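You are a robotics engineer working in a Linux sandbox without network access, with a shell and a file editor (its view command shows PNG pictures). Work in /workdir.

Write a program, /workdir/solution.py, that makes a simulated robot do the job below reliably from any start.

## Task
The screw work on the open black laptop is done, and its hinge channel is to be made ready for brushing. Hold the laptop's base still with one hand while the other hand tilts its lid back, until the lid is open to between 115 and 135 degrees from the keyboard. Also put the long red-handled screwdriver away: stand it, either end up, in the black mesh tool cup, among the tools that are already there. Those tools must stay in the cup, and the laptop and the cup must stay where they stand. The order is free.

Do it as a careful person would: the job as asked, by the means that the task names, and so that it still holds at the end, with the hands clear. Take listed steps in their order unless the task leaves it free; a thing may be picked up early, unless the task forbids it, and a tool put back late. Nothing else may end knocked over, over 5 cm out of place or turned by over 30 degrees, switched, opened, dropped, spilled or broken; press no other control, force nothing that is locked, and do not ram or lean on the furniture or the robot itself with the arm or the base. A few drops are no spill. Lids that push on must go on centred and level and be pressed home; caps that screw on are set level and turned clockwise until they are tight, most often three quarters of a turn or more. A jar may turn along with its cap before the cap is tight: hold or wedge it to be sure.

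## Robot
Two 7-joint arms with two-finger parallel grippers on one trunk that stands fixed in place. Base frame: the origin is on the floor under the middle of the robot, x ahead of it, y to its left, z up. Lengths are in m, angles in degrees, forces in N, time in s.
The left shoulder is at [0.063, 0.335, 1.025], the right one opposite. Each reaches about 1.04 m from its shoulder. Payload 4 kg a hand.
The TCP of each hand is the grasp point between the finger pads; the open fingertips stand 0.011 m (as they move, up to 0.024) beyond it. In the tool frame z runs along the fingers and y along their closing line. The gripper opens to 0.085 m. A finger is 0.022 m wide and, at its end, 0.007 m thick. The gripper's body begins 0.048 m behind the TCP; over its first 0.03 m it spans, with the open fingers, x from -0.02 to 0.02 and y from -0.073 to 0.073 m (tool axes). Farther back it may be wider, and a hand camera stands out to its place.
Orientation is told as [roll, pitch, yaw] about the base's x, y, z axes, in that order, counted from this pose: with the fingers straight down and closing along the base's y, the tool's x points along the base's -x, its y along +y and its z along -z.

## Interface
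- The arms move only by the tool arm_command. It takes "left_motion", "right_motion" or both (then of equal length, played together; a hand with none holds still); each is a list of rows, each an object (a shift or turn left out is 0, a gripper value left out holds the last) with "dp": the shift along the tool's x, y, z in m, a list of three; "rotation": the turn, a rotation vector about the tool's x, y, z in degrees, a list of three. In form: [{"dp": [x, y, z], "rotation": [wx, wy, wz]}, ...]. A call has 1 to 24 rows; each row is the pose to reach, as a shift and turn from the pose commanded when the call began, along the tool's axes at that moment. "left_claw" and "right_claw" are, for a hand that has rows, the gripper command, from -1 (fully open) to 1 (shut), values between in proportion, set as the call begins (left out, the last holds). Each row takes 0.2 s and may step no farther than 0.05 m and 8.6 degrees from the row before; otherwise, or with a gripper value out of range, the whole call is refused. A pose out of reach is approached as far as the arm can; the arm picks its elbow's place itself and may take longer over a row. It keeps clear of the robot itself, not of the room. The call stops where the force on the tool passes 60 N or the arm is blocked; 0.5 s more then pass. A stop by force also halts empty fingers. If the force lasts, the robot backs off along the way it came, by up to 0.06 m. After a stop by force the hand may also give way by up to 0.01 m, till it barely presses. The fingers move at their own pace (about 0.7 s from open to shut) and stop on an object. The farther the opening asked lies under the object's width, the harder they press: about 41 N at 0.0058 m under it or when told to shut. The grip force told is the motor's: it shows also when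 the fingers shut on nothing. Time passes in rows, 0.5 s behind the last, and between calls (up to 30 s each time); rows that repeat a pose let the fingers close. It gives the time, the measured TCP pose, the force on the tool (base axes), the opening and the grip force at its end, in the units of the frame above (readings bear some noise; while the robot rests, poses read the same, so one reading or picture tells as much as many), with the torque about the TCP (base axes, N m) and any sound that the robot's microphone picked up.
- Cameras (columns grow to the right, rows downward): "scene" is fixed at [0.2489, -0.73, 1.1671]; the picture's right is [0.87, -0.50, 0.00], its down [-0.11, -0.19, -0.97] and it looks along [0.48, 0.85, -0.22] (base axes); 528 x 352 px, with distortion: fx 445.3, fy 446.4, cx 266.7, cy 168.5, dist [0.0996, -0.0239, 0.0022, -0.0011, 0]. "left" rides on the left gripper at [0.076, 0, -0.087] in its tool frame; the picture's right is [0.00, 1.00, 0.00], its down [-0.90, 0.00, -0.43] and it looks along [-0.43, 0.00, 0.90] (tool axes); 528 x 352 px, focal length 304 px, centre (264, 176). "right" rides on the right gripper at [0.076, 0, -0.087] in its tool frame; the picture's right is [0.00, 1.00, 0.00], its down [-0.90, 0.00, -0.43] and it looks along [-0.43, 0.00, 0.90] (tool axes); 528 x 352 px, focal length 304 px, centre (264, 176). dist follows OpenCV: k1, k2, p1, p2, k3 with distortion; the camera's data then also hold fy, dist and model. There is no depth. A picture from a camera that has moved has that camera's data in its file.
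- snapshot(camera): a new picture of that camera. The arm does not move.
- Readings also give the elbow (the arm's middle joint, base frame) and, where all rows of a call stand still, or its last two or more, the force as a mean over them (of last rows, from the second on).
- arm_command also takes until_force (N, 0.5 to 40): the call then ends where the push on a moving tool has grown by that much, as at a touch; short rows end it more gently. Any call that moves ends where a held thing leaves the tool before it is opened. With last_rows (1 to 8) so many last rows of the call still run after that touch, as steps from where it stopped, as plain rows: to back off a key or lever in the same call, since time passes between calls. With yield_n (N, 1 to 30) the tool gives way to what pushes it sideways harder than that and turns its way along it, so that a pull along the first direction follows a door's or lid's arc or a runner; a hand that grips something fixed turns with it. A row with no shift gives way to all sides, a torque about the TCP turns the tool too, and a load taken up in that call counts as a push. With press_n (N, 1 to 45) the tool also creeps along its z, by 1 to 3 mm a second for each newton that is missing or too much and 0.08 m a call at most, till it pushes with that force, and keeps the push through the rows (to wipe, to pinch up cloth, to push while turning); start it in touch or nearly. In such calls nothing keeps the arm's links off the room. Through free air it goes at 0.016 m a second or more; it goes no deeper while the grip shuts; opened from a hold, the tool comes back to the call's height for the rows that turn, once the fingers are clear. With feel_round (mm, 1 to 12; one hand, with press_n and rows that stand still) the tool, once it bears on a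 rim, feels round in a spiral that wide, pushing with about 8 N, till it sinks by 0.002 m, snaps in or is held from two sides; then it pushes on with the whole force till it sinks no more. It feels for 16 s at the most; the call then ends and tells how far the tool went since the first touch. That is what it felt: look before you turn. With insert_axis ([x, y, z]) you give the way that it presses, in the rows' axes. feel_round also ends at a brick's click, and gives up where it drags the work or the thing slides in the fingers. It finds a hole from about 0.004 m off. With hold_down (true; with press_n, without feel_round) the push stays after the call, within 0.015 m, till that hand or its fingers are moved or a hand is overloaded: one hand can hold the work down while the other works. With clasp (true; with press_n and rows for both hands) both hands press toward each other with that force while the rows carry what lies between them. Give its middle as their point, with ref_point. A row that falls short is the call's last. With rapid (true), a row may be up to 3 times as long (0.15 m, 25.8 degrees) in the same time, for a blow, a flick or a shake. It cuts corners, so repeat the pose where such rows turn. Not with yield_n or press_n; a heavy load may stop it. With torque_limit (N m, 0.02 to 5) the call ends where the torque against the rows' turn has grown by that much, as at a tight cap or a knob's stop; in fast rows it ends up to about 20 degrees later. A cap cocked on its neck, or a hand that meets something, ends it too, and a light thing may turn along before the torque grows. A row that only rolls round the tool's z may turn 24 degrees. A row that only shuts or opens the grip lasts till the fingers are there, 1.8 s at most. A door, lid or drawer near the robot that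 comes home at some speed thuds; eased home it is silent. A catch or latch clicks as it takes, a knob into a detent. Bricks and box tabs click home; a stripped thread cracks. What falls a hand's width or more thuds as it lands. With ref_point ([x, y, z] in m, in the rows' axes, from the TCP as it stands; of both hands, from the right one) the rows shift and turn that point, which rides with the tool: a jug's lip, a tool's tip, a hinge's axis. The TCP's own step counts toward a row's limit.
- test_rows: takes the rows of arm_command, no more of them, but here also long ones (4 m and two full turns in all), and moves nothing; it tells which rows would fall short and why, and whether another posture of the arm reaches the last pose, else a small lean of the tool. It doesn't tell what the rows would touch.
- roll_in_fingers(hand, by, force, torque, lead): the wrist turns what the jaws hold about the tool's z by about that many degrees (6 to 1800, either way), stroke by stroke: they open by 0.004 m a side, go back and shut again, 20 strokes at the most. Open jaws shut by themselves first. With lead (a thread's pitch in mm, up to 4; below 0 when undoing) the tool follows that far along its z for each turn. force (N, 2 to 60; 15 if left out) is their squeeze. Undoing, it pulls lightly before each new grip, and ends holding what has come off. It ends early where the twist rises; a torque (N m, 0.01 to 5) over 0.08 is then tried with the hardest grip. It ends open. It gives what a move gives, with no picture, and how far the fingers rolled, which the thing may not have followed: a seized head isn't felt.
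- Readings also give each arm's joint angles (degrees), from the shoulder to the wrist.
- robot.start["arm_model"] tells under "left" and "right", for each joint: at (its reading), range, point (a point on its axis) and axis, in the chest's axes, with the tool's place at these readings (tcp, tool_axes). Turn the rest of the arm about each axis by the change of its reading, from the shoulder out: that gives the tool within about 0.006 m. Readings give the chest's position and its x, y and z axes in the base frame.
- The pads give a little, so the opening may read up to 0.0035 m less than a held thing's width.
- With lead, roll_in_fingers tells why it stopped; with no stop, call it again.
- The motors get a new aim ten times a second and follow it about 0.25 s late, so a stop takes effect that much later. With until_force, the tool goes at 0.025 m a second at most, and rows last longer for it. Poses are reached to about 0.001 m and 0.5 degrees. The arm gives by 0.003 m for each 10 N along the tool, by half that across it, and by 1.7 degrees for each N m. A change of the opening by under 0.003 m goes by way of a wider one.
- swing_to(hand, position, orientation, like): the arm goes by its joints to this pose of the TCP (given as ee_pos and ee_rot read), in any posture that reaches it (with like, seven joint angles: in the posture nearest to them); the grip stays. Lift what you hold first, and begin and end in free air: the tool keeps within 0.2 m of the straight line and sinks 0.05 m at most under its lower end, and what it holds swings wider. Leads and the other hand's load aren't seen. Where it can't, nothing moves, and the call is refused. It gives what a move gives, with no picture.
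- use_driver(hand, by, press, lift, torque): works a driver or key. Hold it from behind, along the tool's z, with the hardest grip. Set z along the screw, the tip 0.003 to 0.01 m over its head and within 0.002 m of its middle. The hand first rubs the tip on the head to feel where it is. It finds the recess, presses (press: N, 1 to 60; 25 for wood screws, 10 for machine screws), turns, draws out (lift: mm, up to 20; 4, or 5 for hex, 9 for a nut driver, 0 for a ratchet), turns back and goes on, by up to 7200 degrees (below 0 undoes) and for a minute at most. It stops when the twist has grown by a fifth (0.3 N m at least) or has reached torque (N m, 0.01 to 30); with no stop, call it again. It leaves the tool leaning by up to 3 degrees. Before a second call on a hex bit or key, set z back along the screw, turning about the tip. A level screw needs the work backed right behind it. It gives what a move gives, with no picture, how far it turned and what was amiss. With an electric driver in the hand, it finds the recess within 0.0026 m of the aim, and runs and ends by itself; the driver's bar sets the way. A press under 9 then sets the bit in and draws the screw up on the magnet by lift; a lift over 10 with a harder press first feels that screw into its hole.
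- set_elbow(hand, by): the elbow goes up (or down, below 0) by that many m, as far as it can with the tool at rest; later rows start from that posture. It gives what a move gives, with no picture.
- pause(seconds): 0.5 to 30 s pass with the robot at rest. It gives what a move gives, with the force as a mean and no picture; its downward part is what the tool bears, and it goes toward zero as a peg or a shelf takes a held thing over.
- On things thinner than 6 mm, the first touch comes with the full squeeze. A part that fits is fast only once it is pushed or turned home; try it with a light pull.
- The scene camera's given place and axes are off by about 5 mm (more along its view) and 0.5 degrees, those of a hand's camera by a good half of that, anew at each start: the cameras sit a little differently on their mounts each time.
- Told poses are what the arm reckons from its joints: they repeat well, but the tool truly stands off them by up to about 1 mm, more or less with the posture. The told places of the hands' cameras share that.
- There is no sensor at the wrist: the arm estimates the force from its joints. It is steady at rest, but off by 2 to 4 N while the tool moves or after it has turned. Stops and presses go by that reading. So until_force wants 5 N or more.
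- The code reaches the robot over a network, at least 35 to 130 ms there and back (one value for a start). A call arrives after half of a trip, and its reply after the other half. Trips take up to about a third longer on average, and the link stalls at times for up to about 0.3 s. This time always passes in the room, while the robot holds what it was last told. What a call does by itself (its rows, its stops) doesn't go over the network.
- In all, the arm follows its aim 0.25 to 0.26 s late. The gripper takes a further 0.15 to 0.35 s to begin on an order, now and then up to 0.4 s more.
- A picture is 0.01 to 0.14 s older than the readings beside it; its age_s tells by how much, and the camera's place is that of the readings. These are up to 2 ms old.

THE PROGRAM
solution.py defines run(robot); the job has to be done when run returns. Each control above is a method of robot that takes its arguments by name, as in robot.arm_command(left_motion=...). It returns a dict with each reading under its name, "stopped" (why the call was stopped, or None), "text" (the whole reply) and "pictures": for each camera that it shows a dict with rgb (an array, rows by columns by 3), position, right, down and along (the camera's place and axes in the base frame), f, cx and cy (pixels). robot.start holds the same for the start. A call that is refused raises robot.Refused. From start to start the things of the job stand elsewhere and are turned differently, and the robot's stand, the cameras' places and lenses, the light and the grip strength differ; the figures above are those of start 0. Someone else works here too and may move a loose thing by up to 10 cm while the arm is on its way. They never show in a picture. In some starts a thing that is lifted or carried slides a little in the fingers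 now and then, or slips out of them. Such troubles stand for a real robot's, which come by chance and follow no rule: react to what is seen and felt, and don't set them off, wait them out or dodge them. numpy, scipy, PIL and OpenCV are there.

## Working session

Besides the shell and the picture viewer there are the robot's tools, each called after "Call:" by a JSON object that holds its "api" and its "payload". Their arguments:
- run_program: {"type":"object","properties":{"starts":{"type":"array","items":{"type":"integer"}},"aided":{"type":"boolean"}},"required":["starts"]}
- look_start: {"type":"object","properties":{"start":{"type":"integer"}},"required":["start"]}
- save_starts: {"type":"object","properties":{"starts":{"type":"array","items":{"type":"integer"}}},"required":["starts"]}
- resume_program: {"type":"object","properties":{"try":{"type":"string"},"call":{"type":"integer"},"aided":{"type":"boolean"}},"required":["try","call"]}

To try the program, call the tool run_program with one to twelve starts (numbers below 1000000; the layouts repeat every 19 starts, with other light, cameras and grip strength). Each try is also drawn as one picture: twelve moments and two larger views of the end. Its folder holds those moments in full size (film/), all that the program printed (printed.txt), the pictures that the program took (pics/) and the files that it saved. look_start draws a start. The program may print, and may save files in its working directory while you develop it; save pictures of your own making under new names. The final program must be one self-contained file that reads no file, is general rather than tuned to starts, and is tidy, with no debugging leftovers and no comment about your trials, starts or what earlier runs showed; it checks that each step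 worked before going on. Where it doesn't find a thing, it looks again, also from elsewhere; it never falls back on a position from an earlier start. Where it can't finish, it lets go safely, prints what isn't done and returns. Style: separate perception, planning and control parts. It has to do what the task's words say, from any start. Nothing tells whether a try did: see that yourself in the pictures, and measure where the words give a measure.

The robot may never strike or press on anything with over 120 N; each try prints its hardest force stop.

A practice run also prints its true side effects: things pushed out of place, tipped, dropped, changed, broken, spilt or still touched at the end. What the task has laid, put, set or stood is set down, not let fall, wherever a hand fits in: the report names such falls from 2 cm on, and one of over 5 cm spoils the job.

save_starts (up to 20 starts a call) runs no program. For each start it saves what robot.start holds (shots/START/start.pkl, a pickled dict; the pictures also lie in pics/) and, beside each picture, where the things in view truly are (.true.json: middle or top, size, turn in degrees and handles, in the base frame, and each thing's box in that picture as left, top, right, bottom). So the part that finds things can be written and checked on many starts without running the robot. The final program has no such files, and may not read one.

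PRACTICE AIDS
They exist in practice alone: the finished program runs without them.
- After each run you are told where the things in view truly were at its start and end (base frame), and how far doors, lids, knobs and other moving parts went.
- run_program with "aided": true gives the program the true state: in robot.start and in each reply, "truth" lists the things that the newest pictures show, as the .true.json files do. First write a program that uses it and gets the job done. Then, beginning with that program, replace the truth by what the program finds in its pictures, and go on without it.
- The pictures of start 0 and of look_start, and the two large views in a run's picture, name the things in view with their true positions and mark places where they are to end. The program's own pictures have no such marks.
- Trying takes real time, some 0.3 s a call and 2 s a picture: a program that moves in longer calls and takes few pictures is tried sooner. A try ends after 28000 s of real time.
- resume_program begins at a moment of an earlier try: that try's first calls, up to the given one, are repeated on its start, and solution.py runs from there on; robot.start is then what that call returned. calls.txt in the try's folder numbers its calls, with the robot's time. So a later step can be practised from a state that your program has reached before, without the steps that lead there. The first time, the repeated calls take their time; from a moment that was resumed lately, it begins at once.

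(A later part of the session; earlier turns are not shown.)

View /workdir/dev/b.png

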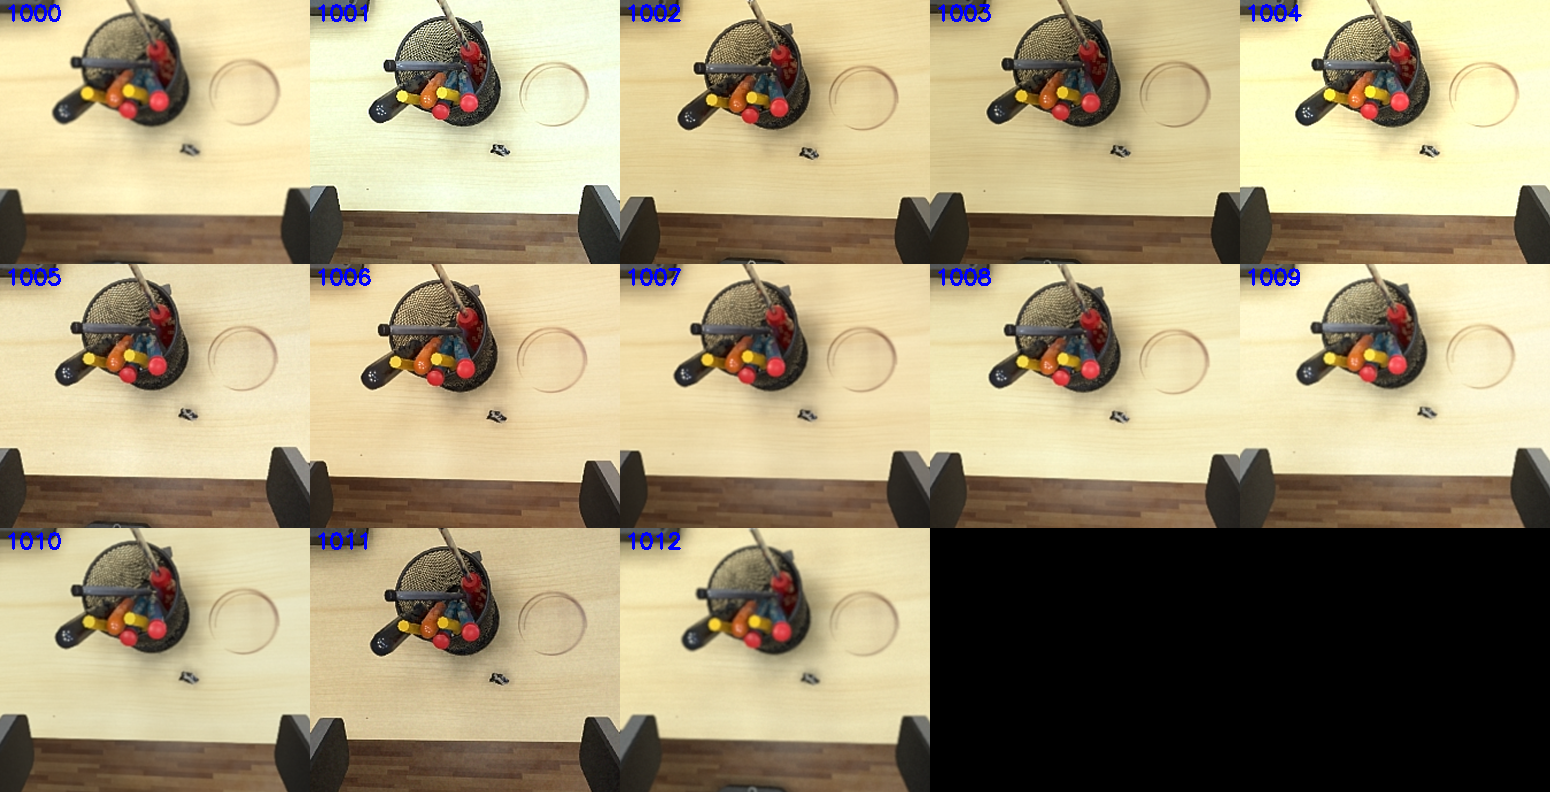

